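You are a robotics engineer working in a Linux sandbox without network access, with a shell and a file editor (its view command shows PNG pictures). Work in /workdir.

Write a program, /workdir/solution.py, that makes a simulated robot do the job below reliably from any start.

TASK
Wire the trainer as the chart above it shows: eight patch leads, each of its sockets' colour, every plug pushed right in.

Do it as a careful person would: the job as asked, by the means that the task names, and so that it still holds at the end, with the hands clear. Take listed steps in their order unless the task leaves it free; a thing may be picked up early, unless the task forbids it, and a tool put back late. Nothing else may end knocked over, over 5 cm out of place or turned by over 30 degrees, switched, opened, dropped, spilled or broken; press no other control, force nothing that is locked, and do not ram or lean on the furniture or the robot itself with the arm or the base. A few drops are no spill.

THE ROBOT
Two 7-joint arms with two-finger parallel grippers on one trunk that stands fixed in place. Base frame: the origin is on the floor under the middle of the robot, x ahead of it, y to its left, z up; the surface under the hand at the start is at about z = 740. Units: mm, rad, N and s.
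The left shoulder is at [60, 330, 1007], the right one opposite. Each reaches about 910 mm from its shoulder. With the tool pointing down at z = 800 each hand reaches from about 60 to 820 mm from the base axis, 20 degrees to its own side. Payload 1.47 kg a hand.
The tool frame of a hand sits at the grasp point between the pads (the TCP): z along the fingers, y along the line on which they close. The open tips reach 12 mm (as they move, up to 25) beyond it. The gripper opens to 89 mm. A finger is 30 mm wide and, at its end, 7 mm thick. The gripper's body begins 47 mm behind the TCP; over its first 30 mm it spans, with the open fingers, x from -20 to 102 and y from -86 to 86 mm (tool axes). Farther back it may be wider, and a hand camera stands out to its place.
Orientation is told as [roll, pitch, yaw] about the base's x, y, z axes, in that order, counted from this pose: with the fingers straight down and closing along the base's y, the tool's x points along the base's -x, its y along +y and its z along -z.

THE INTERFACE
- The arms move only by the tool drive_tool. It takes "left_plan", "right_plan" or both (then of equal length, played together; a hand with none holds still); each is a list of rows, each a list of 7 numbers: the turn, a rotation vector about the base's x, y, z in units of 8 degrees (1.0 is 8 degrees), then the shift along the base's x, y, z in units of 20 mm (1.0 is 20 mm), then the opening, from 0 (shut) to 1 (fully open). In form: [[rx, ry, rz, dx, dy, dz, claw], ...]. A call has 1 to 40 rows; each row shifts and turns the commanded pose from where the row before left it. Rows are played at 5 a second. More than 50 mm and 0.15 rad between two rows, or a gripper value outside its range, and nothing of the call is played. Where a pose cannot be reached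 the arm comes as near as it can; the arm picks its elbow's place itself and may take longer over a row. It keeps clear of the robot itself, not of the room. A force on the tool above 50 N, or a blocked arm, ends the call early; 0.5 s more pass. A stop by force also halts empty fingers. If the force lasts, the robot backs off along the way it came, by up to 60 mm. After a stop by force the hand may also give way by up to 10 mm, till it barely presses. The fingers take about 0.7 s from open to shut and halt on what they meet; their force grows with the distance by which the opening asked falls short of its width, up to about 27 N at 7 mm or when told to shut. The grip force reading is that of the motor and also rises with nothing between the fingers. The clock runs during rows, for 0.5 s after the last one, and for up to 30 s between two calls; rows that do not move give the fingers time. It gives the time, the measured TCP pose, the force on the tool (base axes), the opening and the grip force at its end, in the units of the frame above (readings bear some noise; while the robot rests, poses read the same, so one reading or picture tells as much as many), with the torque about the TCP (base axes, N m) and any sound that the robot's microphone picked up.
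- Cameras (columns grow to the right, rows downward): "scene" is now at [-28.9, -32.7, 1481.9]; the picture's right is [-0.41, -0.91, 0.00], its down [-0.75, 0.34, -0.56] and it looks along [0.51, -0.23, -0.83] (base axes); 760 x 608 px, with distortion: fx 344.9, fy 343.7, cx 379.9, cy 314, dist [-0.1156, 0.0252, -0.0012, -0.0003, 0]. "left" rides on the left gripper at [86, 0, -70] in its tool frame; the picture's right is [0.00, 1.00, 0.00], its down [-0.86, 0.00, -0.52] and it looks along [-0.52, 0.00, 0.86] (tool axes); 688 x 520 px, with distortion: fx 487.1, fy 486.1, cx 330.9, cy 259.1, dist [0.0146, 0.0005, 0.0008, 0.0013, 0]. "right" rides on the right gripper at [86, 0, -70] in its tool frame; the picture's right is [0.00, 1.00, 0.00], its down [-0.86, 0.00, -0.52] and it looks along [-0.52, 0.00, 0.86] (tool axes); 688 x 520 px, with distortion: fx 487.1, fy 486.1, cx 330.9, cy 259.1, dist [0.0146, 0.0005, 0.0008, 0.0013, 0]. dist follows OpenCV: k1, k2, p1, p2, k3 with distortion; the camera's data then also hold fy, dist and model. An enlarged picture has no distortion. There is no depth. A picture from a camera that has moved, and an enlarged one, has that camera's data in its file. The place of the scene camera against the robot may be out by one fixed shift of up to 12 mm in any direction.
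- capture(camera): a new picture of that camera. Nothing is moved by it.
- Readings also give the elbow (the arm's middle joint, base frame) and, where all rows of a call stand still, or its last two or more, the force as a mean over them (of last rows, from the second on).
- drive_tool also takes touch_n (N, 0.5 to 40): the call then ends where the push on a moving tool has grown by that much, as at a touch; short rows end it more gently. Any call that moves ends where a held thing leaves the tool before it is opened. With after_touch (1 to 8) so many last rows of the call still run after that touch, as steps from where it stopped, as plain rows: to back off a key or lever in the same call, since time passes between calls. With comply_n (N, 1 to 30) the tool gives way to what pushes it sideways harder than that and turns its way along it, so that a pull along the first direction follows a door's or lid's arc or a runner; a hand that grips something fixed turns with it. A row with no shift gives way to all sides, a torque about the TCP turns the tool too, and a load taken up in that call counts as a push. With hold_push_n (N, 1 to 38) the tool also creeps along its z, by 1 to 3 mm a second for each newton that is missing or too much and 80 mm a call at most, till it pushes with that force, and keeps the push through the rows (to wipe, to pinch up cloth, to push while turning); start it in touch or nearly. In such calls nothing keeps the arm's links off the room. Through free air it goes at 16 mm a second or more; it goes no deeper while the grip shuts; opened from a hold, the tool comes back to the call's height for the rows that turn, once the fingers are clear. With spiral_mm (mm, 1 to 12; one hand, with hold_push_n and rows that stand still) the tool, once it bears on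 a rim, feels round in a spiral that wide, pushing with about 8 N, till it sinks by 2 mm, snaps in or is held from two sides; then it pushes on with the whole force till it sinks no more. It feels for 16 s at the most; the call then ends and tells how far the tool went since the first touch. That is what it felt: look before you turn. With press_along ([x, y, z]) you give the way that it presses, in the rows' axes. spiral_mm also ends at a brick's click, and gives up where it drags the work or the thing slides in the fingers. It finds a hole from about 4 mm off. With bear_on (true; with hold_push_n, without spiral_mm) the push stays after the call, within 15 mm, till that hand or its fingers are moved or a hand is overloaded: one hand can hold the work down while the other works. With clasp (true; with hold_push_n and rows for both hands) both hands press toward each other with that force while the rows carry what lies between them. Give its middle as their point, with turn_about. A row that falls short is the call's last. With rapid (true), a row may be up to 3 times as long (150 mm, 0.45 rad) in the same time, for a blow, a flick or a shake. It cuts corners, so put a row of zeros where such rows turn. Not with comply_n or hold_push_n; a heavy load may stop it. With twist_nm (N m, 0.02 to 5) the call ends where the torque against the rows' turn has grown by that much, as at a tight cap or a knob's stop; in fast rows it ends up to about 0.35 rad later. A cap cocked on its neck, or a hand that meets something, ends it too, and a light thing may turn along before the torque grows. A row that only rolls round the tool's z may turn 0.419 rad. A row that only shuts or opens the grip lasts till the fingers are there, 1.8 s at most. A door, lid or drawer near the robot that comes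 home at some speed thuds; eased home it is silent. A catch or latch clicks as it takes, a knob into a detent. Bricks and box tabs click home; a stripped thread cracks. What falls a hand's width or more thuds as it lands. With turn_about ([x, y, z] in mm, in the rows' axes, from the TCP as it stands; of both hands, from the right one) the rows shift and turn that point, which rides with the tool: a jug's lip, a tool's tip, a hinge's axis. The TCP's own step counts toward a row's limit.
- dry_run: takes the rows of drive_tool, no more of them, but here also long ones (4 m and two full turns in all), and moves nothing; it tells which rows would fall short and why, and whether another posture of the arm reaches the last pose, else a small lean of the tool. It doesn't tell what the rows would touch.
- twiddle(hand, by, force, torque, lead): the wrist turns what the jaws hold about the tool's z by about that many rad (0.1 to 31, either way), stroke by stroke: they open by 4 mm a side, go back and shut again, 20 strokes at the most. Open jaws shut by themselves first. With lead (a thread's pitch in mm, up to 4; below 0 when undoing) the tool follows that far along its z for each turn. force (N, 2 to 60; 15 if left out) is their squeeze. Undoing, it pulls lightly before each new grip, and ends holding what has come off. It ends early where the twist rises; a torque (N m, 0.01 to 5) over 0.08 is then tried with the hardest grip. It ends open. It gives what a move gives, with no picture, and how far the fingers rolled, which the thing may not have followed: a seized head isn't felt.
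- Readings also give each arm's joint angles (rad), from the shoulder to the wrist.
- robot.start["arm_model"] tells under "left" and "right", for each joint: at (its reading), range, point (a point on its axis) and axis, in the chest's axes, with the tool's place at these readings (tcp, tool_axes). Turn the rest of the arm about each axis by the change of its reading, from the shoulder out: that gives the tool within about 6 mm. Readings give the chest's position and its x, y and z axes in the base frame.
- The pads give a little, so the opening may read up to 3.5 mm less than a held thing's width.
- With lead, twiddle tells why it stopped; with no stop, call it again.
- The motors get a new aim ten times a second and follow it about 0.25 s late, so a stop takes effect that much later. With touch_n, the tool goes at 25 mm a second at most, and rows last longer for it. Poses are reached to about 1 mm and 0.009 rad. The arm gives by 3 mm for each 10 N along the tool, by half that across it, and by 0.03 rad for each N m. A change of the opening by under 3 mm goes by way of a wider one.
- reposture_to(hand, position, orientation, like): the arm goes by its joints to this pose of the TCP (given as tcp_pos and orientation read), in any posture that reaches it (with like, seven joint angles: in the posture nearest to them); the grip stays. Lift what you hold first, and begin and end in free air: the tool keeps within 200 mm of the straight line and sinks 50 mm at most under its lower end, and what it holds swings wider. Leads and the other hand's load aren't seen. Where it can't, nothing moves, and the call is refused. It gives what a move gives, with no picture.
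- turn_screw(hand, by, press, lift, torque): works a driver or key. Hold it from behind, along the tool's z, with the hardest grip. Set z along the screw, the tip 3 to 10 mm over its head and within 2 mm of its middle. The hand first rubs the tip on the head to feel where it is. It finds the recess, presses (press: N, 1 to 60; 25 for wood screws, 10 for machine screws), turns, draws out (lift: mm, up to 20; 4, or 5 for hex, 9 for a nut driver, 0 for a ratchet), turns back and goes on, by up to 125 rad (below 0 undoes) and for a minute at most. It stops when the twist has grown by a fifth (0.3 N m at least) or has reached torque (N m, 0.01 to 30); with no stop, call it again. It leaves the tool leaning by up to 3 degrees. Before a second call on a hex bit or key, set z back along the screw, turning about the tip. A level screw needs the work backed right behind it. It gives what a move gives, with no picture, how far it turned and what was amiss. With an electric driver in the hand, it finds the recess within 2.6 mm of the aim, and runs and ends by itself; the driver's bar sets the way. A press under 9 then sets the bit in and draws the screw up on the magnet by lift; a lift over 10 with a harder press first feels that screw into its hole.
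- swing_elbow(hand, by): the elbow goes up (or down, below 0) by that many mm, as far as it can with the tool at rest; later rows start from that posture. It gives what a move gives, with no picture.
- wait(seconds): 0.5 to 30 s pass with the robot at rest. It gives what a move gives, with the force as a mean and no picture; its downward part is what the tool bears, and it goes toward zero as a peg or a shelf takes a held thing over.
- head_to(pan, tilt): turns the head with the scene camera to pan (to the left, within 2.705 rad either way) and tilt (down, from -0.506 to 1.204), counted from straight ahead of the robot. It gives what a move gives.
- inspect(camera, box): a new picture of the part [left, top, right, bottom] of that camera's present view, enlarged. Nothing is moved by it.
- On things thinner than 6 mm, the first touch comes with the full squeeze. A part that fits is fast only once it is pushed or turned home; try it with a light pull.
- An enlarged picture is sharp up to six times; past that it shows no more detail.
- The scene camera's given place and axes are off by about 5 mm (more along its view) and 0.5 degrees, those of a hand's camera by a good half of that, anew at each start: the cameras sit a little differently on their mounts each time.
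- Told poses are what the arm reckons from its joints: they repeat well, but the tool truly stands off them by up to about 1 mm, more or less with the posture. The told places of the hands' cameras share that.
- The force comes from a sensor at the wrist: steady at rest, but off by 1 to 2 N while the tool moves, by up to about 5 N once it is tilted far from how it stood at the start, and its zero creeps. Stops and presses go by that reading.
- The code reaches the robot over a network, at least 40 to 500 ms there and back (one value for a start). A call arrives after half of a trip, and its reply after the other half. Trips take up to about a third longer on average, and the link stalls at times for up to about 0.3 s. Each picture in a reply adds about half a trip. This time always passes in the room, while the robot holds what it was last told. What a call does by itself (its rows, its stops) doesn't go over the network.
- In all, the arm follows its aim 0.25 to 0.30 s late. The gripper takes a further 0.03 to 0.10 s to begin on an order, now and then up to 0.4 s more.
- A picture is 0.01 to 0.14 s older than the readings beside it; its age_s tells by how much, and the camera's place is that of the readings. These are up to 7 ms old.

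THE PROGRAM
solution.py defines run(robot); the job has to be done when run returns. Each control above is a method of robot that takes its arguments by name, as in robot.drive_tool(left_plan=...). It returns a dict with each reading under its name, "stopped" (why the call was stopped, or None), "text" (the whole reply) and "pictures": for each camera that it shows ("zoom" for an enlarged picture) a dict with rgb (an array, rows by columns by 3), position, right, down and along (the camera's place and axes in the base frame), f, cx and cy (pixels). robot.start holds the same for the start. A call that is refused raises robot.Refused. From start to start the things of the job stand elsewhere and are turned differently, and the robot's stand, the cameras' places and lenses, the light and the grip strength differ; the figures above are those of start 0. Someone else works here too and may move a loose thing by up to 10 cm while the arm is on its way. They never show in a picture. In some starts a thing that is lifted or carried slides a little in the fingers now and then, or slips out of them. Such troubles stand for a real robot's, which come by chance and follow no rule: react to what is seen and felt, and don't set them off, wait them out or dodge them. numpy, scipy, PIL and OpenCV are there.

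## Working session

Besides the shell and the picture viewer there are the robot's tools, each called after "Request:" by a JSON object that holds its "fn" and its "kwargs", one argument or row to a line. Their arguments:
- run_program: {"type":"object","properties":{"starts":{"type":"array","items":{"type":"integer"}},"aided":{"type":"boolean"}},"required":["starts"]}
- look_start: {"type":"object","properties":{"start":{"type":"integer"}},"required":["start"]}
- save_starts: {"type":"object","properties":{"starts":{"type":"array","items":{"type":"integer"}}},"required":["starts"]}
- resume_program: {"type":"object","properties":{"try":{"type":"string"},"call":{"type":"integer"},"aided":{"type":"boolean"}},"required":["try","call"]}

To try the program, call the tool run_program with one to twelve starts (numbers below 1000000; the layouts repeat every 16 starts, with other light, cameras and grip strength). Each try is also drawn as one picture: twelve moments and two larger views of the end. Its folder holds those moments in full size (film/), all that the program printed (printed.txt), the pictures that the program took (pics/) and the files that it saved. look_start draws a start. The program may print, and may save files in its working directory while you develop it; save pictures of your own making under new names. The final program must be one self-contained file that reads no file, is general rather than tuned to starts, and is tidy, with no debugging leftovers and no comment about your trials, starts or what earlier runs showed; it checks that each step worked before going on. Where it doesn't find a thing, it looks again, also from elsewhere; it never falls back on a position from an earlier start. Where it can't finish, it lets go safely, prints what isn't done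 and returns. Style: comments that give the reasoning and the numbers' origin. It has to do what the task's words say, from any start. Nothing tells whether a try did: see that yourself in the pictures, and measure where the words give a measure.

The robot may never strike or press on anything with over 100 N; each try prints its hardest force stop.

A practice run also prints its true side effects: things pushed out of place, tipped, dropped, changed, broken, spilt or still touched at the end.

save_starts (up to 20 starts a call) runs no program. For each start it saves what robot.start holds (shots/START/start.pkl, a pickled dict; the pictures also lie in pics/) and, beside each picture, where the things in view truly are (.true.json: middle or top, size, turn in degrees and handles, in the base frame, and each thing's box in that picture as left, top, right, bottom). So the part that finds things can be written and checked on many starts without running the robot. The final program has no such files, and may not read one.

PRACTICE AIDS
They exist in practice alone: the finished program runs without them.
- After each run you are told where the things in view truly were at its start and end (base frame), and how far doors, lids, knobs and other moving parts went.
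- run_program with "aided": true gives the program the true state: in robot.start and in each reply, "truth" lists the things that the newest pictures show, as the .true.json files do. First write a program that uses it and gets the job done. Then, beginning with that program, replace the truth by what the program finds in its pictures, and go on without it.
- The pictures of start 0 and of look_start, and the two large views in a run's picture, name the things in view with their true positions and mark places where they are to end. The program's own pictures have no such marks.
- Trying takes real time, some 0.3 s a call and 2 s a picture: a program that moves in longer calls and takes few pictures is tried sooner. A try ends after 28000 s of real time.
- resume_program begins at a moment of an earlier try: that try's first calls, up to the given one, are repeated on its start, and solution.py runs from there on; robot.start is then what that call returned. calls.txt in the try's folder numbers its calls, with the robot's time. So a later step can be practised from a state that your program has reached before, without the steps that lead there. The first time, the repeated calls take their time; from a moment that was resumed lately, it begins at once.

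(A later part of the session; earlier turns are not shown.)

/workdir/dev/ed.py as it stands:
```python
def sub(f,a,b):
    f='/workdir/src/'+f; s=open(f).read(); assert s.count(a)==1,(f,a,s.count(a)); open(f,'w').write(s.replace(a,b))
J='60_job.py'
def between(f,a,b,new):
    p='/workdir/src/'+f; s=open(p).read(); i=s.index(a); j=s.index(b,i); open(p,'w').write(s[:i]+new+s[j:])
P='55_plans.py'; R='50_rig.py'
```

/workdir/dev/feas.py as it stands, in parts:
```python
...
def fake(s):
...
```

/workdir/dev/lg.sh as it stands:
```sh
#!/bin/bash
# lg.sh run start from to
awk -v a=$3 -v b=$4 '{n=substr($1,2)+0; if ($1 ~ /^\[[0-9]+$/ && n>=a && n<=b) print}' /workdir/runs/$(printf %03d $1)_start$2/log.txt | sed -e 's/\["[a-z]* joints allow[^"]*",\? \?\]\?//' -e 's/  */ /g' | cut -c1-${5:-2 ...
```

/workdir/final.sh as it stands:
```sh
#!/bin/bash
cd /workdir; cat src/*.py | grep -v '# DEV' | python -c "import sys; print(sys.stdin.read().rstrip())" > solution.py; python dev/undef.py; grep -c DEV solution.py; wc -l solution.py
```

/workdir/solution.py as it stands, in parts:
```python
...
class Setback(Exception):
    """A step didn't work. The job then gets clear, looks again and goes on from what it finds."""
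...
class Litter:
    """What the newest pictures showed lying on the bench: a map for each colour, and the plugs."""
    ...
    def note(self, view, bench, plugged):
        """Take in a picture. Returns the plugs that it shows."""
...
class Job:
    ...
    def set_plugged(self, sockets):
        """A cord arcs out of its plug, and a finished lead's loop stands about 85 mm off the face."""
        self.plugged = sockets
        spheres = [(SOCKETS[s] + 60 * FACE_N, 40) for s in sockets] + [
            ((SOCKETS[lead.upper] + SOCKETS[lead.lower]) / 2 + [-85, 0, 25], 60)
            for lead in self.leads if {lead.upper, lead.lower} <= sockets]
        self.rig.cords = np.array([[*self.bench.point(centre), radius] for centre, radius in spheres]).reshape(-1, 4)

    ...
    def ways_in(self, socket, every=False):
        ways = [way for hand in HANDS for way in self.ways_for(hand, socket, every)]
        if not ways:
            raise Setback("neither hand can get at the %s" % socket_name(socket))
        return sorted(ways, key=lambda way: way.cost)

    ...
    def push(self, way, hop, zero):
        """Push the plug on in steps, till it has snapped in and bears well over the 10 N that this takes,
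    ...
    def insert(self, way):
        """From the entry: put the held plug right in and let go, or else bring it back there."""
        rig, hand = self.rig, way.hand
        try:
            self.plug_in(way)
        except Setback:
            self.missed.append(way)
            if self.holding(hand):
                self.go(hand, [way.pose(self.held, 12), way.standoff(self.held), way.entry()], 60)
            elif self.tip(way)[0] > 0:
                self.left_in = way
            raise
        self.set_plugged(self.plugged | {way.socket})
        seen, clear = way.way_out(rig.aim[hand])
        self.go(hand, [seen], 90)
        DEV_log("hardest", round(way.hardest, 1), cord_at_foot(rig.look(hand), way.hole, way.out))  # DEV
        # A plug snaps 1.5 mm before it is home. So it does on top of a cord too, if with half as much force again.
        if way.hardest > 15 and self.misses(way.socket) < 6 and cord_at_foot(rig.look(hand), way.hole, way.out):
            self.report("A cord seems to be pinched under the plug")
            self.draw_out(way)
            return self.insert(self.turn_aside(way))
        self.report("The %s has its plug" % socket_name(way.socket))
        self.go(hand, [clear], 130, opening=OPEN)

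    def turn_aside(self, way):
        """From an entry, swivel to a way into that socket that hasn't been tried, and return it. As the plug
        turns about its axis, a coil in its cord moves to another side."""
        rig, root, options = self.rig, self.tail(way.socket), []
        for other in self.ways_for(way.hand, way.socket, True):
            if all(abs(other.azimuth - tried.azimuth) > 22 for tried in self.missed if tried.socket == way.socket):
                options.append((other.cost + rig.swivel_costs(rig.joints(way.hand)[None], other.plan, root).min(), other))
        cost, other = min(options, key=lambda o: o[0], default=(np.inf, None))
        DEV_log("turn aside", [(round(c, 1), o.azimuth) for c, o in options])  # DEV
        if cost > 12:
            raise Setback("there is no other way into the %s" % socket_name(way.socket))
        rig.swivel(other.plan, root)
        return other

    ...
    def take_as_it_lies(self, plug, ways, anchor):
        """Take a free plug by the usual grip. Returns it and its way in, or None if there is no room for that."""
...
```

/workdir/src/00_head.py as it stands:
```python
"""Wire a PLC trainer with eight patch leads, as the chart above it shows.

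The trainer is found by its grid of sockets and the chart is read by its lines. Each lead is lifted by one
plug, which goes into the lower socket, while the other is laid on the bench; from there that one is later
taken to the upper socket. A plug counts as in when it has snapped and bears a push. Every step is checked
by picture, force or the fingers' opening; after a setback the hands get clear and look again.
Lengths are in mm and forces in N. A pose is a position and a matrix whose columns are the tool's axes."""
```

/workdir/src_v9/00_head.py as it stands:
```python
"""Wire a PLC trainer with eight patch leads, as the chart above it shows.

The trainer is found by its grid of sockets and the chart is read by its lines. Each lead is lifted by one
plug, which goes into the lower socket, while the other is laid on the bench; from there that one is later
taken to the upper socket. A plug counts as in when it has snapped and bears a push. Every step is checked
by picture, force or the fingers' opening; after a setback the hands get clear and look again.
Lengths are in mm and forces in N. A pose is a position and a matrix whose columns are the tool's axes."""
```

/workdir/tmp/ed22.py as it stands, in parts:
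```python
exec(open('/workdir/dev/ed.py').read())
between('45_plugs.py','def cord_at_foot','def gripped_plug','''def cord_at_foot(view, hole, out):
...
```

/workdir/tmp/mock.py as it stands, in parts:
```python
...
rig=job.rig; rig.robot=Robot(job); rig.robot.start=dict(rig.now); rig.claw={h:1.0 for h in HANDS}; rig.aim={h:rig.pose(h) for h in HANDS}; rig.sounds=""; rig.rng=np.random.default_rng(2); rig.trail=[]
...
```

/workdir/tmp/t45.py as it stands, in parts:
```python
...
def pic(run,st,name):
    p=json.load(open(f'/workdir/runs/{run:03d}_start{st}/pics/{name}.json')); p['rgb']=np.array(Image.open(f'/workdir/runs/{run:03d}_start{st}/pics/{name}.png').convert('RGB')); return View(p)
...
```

View /workdir/tmp/a.png

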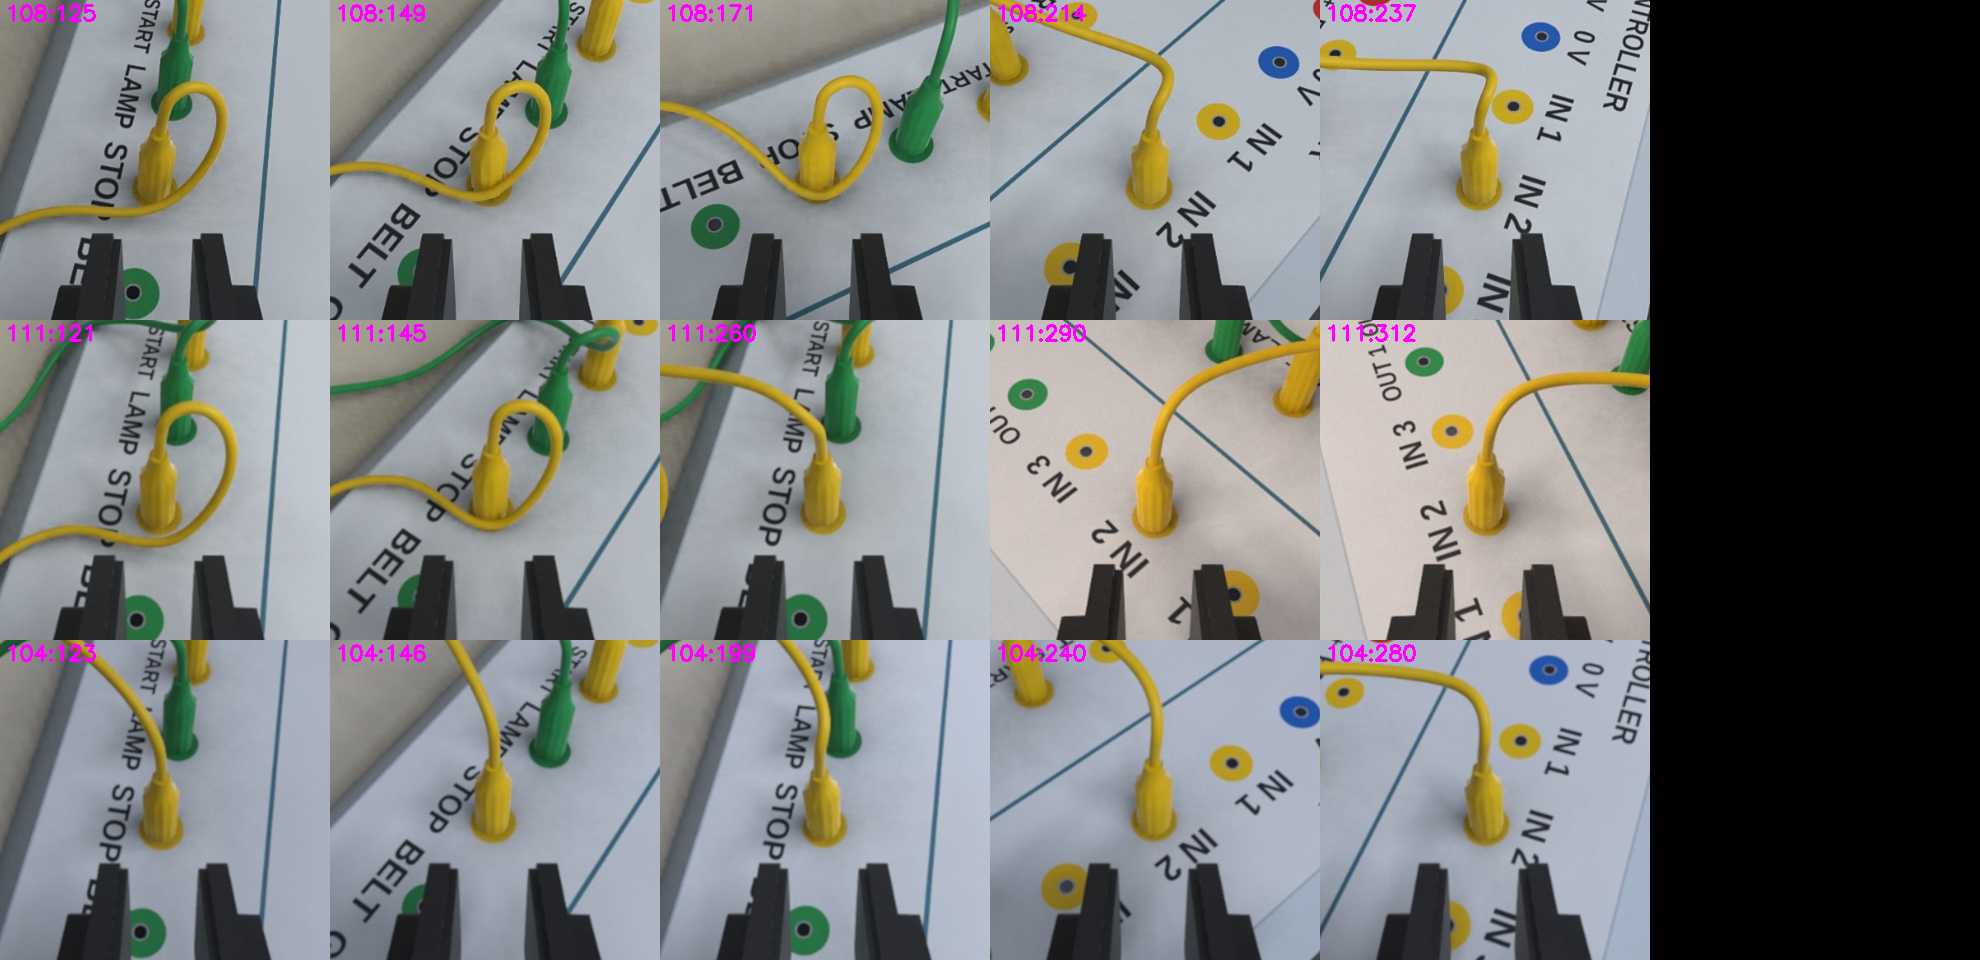

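```bash
cd /workdir; dev/lg.sh 26 111 156 190 170 | grep -vE "^\[[0-9]+ [0-9]+s [0-9]+r\] +drive_tool" | head -30; dev/lg.sh 26 111 163 166 260; echo; dev/lg.sh 26 104 250 280 170 | grep -vE "^\[[0-9]+ [0-9]+s [0-9]+r\] +drive_tool";  dev/lg.sh 26 104 258 261 260
```

```text
[158 302s 432r] gripped front -1.4 (48) rear -0.7 (0.047) aside 0.0
[158 302s 432r] rings [3, 4, 10, 13, 14, 15] bench [-1.84 -1.24 -0.87] hole [0.02 0. 0.02]
[160 307s 440r] probe (0, 0) from [-9.12 0.23 -0.12] to [ 8.47 -0.01 0.39] F [-3.75 -0.74 0.43]
[161 308s 442r] stage False [12.47 0. -0.31] [10. -0.13 0.35] F [-7.92 0.42 -1.23]
[162 309s 444r] stage False [16.47 0.11 -0.59] [12.06 0.01 0.85] F [-11.95 0.95 -1.21]
[163 310s 445r] stage False [20.47 0.1 -1.27] [12.94 -0.04 1.35] F [-17.04 1.46 -2.29]
[164 311s 447r] stage False [24.47 0.13 -2.35] [13.64 -0.9 2.04] F [-20.93 1.65 -2.53]
[165 312s 448r] stage False [24.47 0.85 -3.95] [13.74 -1.1 1.71] F [-20.93 1.18 -1.53]
[166 313s 449r] stage False [24.47 1.73 -5.32] [14.24 -0.9 0.68] F [-19.3 -0.28 0.43]
[167 314s 451r] stage False [28.47 2.45 -5.86] [17.29 -0.29 0.8 ] F [-21.43 0.23 0.01]
[168 315s 453r] stage False [32.47 2.68 -6.5 ] [19.58 -0.04 0.26] F [-24.18 -0.18 -0.62]
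[169 316s 456r] push False [19.33 0.05 0.25] F [-3.96 0.6 0.06]
[173 320s 463r] stage False [19.77 0.12 0.21] [15.86 -0.21 0.69] F [-8.91 1.09 -3.35]
[174 322s 465r] stage False [23.77 0.29 -0.35] [16.26 -0.68 1.5 ] F [-14.92 1.4 -4.52]
[175 322s 466r] stage False [23.77 0.83 -1.55] [16.39 -0.66 1.48] F [-14.5 0.98 -3.28]
[176 323s 466r] stage False [23.77 1.36 -2.73] [16.44 -0.63 1.38] F [-14.21 0.44 -1.77]
[177 324s 468r] stage False [27.77 1.86 -3.84] [16.66 -0.52 1.42] F [-19.31 0.34 -3.25]
[178 325s 469r] stage False [31.77 2.28 -4.97] [19.61 -0.79 1.38] F [-21.14 0.35 -1.92]
[179 326s 471r] stage False [35.77 2.91 -6.07] [21.06 -0.89 0.83] F [-26.94 -0.08 -3. ]
[180 328s 474r] push False [20.79 -0.64 0.9 ] F [-2.26 -1.07 -0.39]
[184 332s 480r] stage False [19.77 -0.15 -0.5 ] [15.78 0.01 0.95] F [-9.97 1.79 -3.35]
[185 333s 482r] stage False [23.77 -0.16 -1.26] [16.05 -0.14 1.43] F [-16.05 1.83 -4.1 ]
[186 334s 483r] stage False [27.77 -0.05 -2.41] [17.04 -0.95 1.85] F [-20.79 1.25 -4.37]
[187 335s 484r] stage False [27.77 0.71 -3.89] [17.22 -0.99 1.71] F [-19.52 1.3 -2.8 ]
[188 336s 486r] stage False [27.77 1.5 -5.25] [17.14 -0.83 1.3 ] F [-18.17 0.49 0.13]
[189 337s 487r] stage False [31.77 2.16 -6.29] [19.43 -0.81 1.1 ] F [-21.43 -0.03 -0.44]
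[190 338s 489r] stage False [35.77 2.8 -7.17] [21.2 -0.9 0.7] F [-25.46 -0.86 -1.49]
[163 309s 445r] drive_tool right 1.0s 1.4r [618.3 88. 839.6] F [-12.2 -2.5 11.9] w 12.0 q [ 0.06 1.17 0.95 1.01 -0.45 1.2 -2.16] 
[163 310s 445r] stage False [20.47 0.1 -1.27] [12.94 -0.04 1.35] F [-17.04 1.46 -2.29]
[164 310s 447r] drive_tool right 1.0s 1.6r [618.7 88.8 838.8] F [-14.9 -2.8 14.7] w 12.4 q [ 0.07 1.18 0.95 1. -0.45 1.21 -2.17] 
[164 311s 447r] stage False [24.47 0.13 -2.35] [13.64 -0.9 2.04] F [-20.93 1.65 -2.53]
[165 311s 448r] drive_tool right 0.9s 1.1r [618.6 88.5 838.5] F [-14.9 -1.7 14.7] w 12.0 q [ 0.06 1.18 0.95 1. -0.45 1.2 -2.17] 
[165 312s 448r] stage False [24.47 0.85 -3.95] [13.74 -1.1 1.71] F [-20.93 1.18 -1.53]
[166 312s 449r] drive_tool right 0.8s 1.4r [618.7 87.3 837.9] F [-14.1 0.7 13.2] w 12.0 q [ 0.06 1.18 0.95 1.01 -0.45 1.2 -2.17] 
[166 313s 449r] stage False [24.47 1.73 -5.32] [14.24 -0.9 0.68] F [-19.3 -0.28 0.43]

[250 517s 735r] probe (6, 0) from [-14.36 7.71 0.25] to [-0.43 5.41 0.77] F [-0.35 0.4 0.23]
[250 517s 735r] gauged -0.1 17.9
[253 520s 743r] gripped front 1.1 (52) rear 2.6 (0.093) aside 1.2
[253 520s 743r] rings [0, 1, 2, 3, 9, 10] bench [-2.89 0.82 -1.52] hole [0.05 0.04 0.05]
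[255 524s 753r] probe (0, 0) from [-8.46 0.73 0.08] to [7.84 0.33 2.11] F [-2.55 1.29 2.09]
[256 525s 755r] stage False [ 7.84 -0.27 -1.6 ] [7.93 0.34 1.99] F [-0.63 -0.69 3.64]
[257 526s 757r] stage False [ 7.84 -0.54 -3.19] [7.79 0.49 1.68] F [-0.63 -0.54 4.94]
[258 527s 759r] stage False [ 7.84 -0.93 -4.54] [7.77 0.45 1.57] F [-0.92 0.36 5.06]
[259 528s 761r] stage False [ 7.84 -1.29 -5.79] [7.76 1.02 0.68] F [-0.63 -0.01 6.1 ]
[260 529s 763r] stage False [11.84 -2.11 -6.33] [8.9 0.92 0.7 ] F [-5.73 2.9 5.64]
[261 530s 766r] stage False [15.84 -2.84 -6.89] [ 9.95 -1.19 1.05] F [-11.53 4.53 4.29]
[262 532s 768r] stage False [19.84 -1.89 -7.73] [10.54 -2.6 1.31] F [-16.76 4.86 4.92]
[263 532s 770r] stage False [19.84 -0.29 -8.78] [10.58 -2.64 1.24] F [-15.27 2.83 6.64]
[264 533s 772r] stage False [19.84 1.31 -9.77] [10.74 -1.17 0.55] F [-12.94 1.18 8.23]
[265 534s 774r] stage False [ 23.84 2.24 -10.21] [11.67 -1.47 0.42] F [-17.11 2.18 7.48]
[266 536s 777r] push False [11.84 -0.05 0.86] F [-0.07 -1.13 2.15]
[270 540s 782r] stage False [17.23 -0.44 -0.74] [13.56 -0.37 1.44] F [-8.77 3.12 1.57]
[271 542s 784r] stage True [21.23 -0.15 -1.9 ] [16.7 -1.04 1.71] F [-9.19 2.65 2.34]
[272 542s 786r] stage True [21.23 0.69 -3.26] [16.81 -1.06 1.7 ] F [-7.49 0.93 4.33]
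[273 543s 787r] stage True [21.23 1.53 -4.63] [16.93 -0.92 1.62] F [-6.64 -0.83 7.08]
[274 544s 788r] stage True [21.23 2.27 -5.92] [16.87 -0.49 1.07] F [-5.86 -1.7 7.32]
[275 545s 790r] stage True [25.23 2.66 -6.78] [17.46 -0.46 1.03] F [-12.51 1.26 6.69]
[276 546s 792r] stage True [29.23 3.03 -7.6 ] [17.56 -0.84 1.1 ] F [-18.88 3.07 5.28]
[277 548s 794r] push True [17.61 -0.46 1.01] F [-1.34 -0.85 2.64]
[280 551s 799r] hardest 17.1 False
[258 526s 759r] drive_tool right 0.9s 1.4r [612.5 111. 893.8] F [3.2 0.9 4.2] w 12.4 q [-0.13 0.82 0.9 1.74 0.61 0.25 -2.46] 
[258 527s 759r] stage False [ 7.84 -0.93 -4.54] [7.77 0.45 1.57] F [-0.92 0.36 5.06]
[259 527s 761r] drive_tool right 1.0s 2.1r [612. 110.1 893.3] F [4. 1.6 4.6] w 12.4 q [-0.14 0.82 0.9 1.75 0.61 0.24 -2.47] 
[259 528s 761r] stage False [ 7.84 -1.29 -5.79] [7.76 1.02 0.68] F [-0.63 -0.01 6.1 ]
[260 528s 763r] drive_tool right 1.1s 2.4r [612.7 110.2 892.4] F [ 0.8 -1.3 8.6] w 12.4 q [-0.14 0.82 0.9 1.74 0.61 0.24 -2.47] 
[260 529s 763r] stage False [11.84 -2.11 -6.33] [8.9 0.92 0.7 ] F [-5.73 2.9 5.64]
[261 529s 766r] drive_tool right 1.1s 2.4r [613.4 112. 891.4] F [-3.8 -3.3 12.2] w 12.4 q [-0.13 0.83 0.9 1.73 0.6 0.25 -2.47] 
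[261 530s 766r] stage False [15.84 -2.84 -6.89] [ 9.95 -1.19 1.05] F [-11.53 4.53 4.29]
```

```bash
cd /workdir; cat > tmp/ed23.py <<'E'
exec(open('/workdir/dev/ed.py').read())
sub('00_head.py','''taken to the upper socket. A plug counts as in when it has snapped and bears a push. Every step is checked
by picture, force or the fingers' opening; after a setback the hands get clear and look again.
''','''taken to the upper socket. A plug counts as in when it has snapped, bears a push and pinches no cord. Every
step is checked by picture, force or the fingers' opening; after a setback the hands get clear and look again.
''')
sub(J,'''        if cost > 12:
            raise Setback("there is no other way''','''        if cost > 8:
            raise Setback("there is no other good way''')
sub(J,'''        # A plug snaps 1.5 mm before it is home. So it does on top of a cord too, if with half as much force again.
''','''        # A plug snaps with about 10 N, 1.5 mm before it is home. Forced down on a cord it snaps too, but stands proud.
''')
E
python tmp/ed23.py; cd tmp; cat > t52.py <<'E'
exec(open('/workdir/tmp/t45.py').read().split('if __name__')[0])
job=fake(2); b=job.bench; job.set_plugged({11,12,13,14,15,3,5,6}); lead=job.leads[7]; job.begun=[job.leads[2],lead]
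job.rig.rng=np.random.default_rng(2); job.take=lambda *a:None
for name in ('345_right','369_left','388_right','409_right'):
    v=pic(24,82,name); job.litter=Litter(); p=[p for p in job.litter.note(v,b,job.plugged) if p.colour=='green'][0]; lead.free=p
    t=time.time(); r=job.take_as_it_lies(p,job.ways_in(7,True),12); print(name,r and (r[1].hand,r[1].azimuth,r[1].cost),time.time()-t)
E
python t52.py; (python mock.py 2 | tail -2; grep -E "BUG|Error|SETBACK" mock.log | cut -c1-150); cd ..; ./final.sh; awk 'length>135' solution.py | wc -l; diff tmp/final_v9.py solution.py
```

```text
345_right ('left', -80, np.float64(6.354269028223815)) 2.2619662284851074
369_left ('right', -33, np.float64(0.1)) 1.477872610092163
388_right ('left', -80, np.float64(6.5088570638951335)) 2.1851541996002197
409_right ('left', -80, np.float64(6.42714078851559)) 1.8954205513000488
   0 s  The upper row's socket 1 has its plug.
   0 s  Not done: no plug in the upper row's socket 7, lower row's socket 8.
[164 0s 29r] SETBACK a lead had to be moved first
[175 0s 33r] SETBACK a lead had to be moved first
[186 0s 37r] SETBACK a lead had to be moved first
[197 0s 41r] SETBACK a lead had to be moved first
[208 0s 46r] SETBACK a lead had to be moved first
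[219 0s 51r] SETBACK a lead had to be moved first
[230 0s 55r] SETBACK a lead had to be moved first
[242 0s 60r] SETBACK a lead had to be moved first
[253 0s 64r] SETBACK a lead had to be moved first
[265 0s 69r] SETBACK a lead had to be moved first
[276 0s 73r] SETBACK a lead had to be moved first
[287 0s 78r] SETBACK a lead had to be moved first
[298 0s 83r] SETBACK a lead had to be moved first
[309 0s 88r] SETBACK a lead had to be moved first
[321 0s 93r] SETBACK a lead had to be moved first
[333 0s 97r] SETBACK a lead had to be moved first
[344 0s 101r] SETBACK the free green plug couldn't be taken as it lay
[400 0s 110r] SETBACK the free yellow plug couldn't be taken as it lay
unused ['__init__']
0
2543 solution.py
3
5,6c5,6
< taken to the upper socket. A plug counts as in when it has snapped and bears a push. Every step is checked
< by picture, force or the fingers' opening; after a setback the hands get clear and look again.
---
> taken to the upper socket. A plug counts as in when it has snapped, bears a push and pinches no cord. Every
> step is checked by picture, force or the fingers' opening; after a setback the hands get clear and look again.
796a797,806
> def cord_at_foot(view, hole, out):
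>     """Whether a cord runs up to a plug in a socket. It is sought on a U just outside the socket's 18 mm ring,
>     which is open toward the side that the plug hides."""
>     side, steps = unit(np.cross(out, view.eye - hole)), np.radians(np.arange(-141, 142, 3.0))[:, None, None]
>     bend = np.clip(steps, -np.pi / 2, np.pi / 2)
>     around = (np.cos(bend) - np.abs(steps - bend)) * np.cross(side, out) + np.sin(bend) * side
>     chance = view.sample(np.max(list(view.colours().values()), axis=0), hole + np.arange(10.5, 12.1, 0.5)[:, None] * around)
>     return (chance.mean(1) > 0.5).sum() > 2
> 
> 
1337a1348
>         self.hardest = 0.0      # the greatest push that the plug took before it snapped in
1479c1490
<         self.missed = []            # ways into sockets that failed
---
>         self.missed = []            # ways into sockets that failed, or by which a plug had to be drawn out
1958,1961c1969,1975
<     def way_in(self, socket, hand):
<         """The best way for a hand into a socket, between the plugs already there, or None. It comes
<         to the lower row from the side, and to the upper one from half above."""
<         held, options = usual_hold(None), []
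---
>     def misses(self, socket):
>         return sum(way.socket == socket for way in self.missed)
> 
>     def ways_for(self, hand, socket, every):
>         """The best way for a hand into a socket, between the plugs already there, or every way. It best
>         comes to the lower row from the side, and to the upper one from half above."""
>         held, options, ways = usual_hold(None), [], []
1970d1983
<         best = None
1972c1985,1986
<             if way.cost < (best.cost if best else 12):
---
>             limit = ways[0].cost if ways and not every else 12
>             if way.cost < limit:
1975,1976c1989,1991
<                 best = way if way.cost < (best.cost if best else 12) else best
<         return best
---
>                 if way.cost < limit:
>                     ways = ways + [way] if every else [way]
>         return ways
1978,1979c1993,1994
<     def ways_in(self, socket):
<         ways = [way for way in (self.way_in(socket, hand) for hand in HANDS) if way]
---
>     def ways_in(self, socket, every=False):
>         ways = [way for hand in HANDS for way in self.ways_for(hand, socket, every)]
2004d2018
<         misses = sum(other.socket == way.socket for other in self.missed)
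2006c2020
<         if not good and not misses:
---
>         if not good and not self.misses(way.socket):
2009c2023
<         if hole is None and way.socket < 8 and misses < 3:
---
>         if hole is None and way.socket < 8 and self.misses(way.socket) < 3:
2052c2066
<             off = np.clip(hop - tip[1:], -2, 2)
---
>             off, loose = np.clip(hop - tip[1:], -2, 2), "snap" not in rig.sounds
2056a2071
>             way.hardest = max(way.hardest, load * loose)
2100c2115
<             self.rig.sounds, zero = self.rig.sounds.replace("snap", ""), self.rig.force(way.hand)
---
>             self.rig.sounds, zero, way.hardest = self.rig.sounds.replace("snap", ""), self.rig.force(way.hand), 0.0
2119d2133
<         self.report("The %s has its plug" % socket_name(way.socket))
2121a2136,2141
>         # A plug snaps with about 10 N, 1.5 mm before it is home. Forced down on a cord it snaps too, but stands proud.
>         if way.hardest > 15 and self.misses(way.socket) < 6 and cord_at_foot(rig.look(hand), way.hole, way.out):
>             self.report("A cord seems to be pinched under the plug")
>             self.draw_out(way)
>             return self.insert(self.turn_aside(way))
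>         self.report("The %s has its plug" % socket_name(way.socket))
2123a2144,2156
>     def turn_aside(self, way):
>         """From an entry, swivel to a way into that socket that hasn't been tried, and return it. As the plug
>         turns about its axis, a coil in its cord moves to another side."""
>         rig, root, options = self.rig, self.tail(way.socket), []
>         for other in self.ways_for(way.hand, way.socket, True):
>             if all(abs(other.azimuth - tried.azimuth) > 22 for tried in self.missed if tried.socket == way.socket):
>                 options.append((other.cost + rig.swivel_costs(rig.joints(way.hand)[None], other.plan, root).min(), other))
>         cost, other = min(options, key=lambda o: o[0], default=(np.inf, None))
>         if cost > 8:
>             raise Setback("there is no other good way into the %s" % socket_name(way.socket))
>         rig.swivel(other.plan, root)
>         return other
> 
2131,2133c2164
<         self.grip = USUAL._replace(behind=GRIP_BEHIND - 1)      # taken blind, it counts as a short hold
<         self.held, rig.trail = usual_hold(self.colours[way.socket], self.grip), []
<         way.hole = self.near.get(hand, self.bench).point(SOCKETS[way.socket])
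---
>         way.hole, rig.trail = self.near.get(hand, self.bench).point(SOCKETS[way.socket]), []
2136a2168,2175
>         self.draw_out(way)
> 
>     def draw_out(self, way):
>         """From the way out: take the plug that is in the socket, and bring it to the entry."""
>         rig, hand = self.rig, way.hand
>         self.missed.append(way)
>         self.grip = USUAL._replace(behind=GRIP_BEHIND - 1)      # taken blind, it counts as a short hold
>         self.held = usual_hold(self.colours[way.socket], self.grip)
2138c2177
<         self.go(hand, [way.way_out(seated)[0], seated], 25, touch_n=5.0)
---
>         self.go(hand, [way.way_out(seated)[0], seated], 25, touch_n=5.0, opening=RELEASE + 4)
2161c2200,2201
<             for hand in self.hands() if lost else ():
---
>             # The fingers hide what lies beyond the middle of the picture. The nearer view is for a short reach.
>             for hand, (x, distance) in itertools.product(self.hands(), ((50, 400), (20, 340))) if lost else ():
2163,2164c2203
<                 # The fingers hide what lies beyond the middle of the picture.
<                 view = rig.look_at(hand, self.bench.point([50, aside, FACE_Z]), 400, (15, 25, 5))
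---
>                 view = rig.look_at(hand, self.bench.point([x, aside, FACE_Z]), distance, (15, 25, 5))
2399c2438,2440
<         taken = lying and (self.take_as_it_lies(plug, ways, anchor) or self.take_by_berth(lead, ways, berths))
---
>         taken = lying and (self.take_as_it_lies(plug, ways, anchor) or self.take_by_berth(lead, ways, berths)
>                            # A far-stretched arm may be able to swivel to the socket only from an unusual side.
>                            or lead.setbacks and self.take_as_it_lies(plug, self.ways_in(ways[0].socket, True), anchor))
2401c2442,2443
<             if lead.setbacks > lead.laid_after + 4 and self.lay_again(lead, ways):
---
>             # The last resort takes turns with the other means, since it may fail the same way each time.
>             if lead.setbacks > lead.laid_after + 4 and lead.setbacks % 2 and self.lay_again(lead, ways):
```

```bash
cd /workdir; cp solution.py tmp/final_v10.py; rm -rf src_v10; cp -r src src_v10
```

```text
(no output)
```

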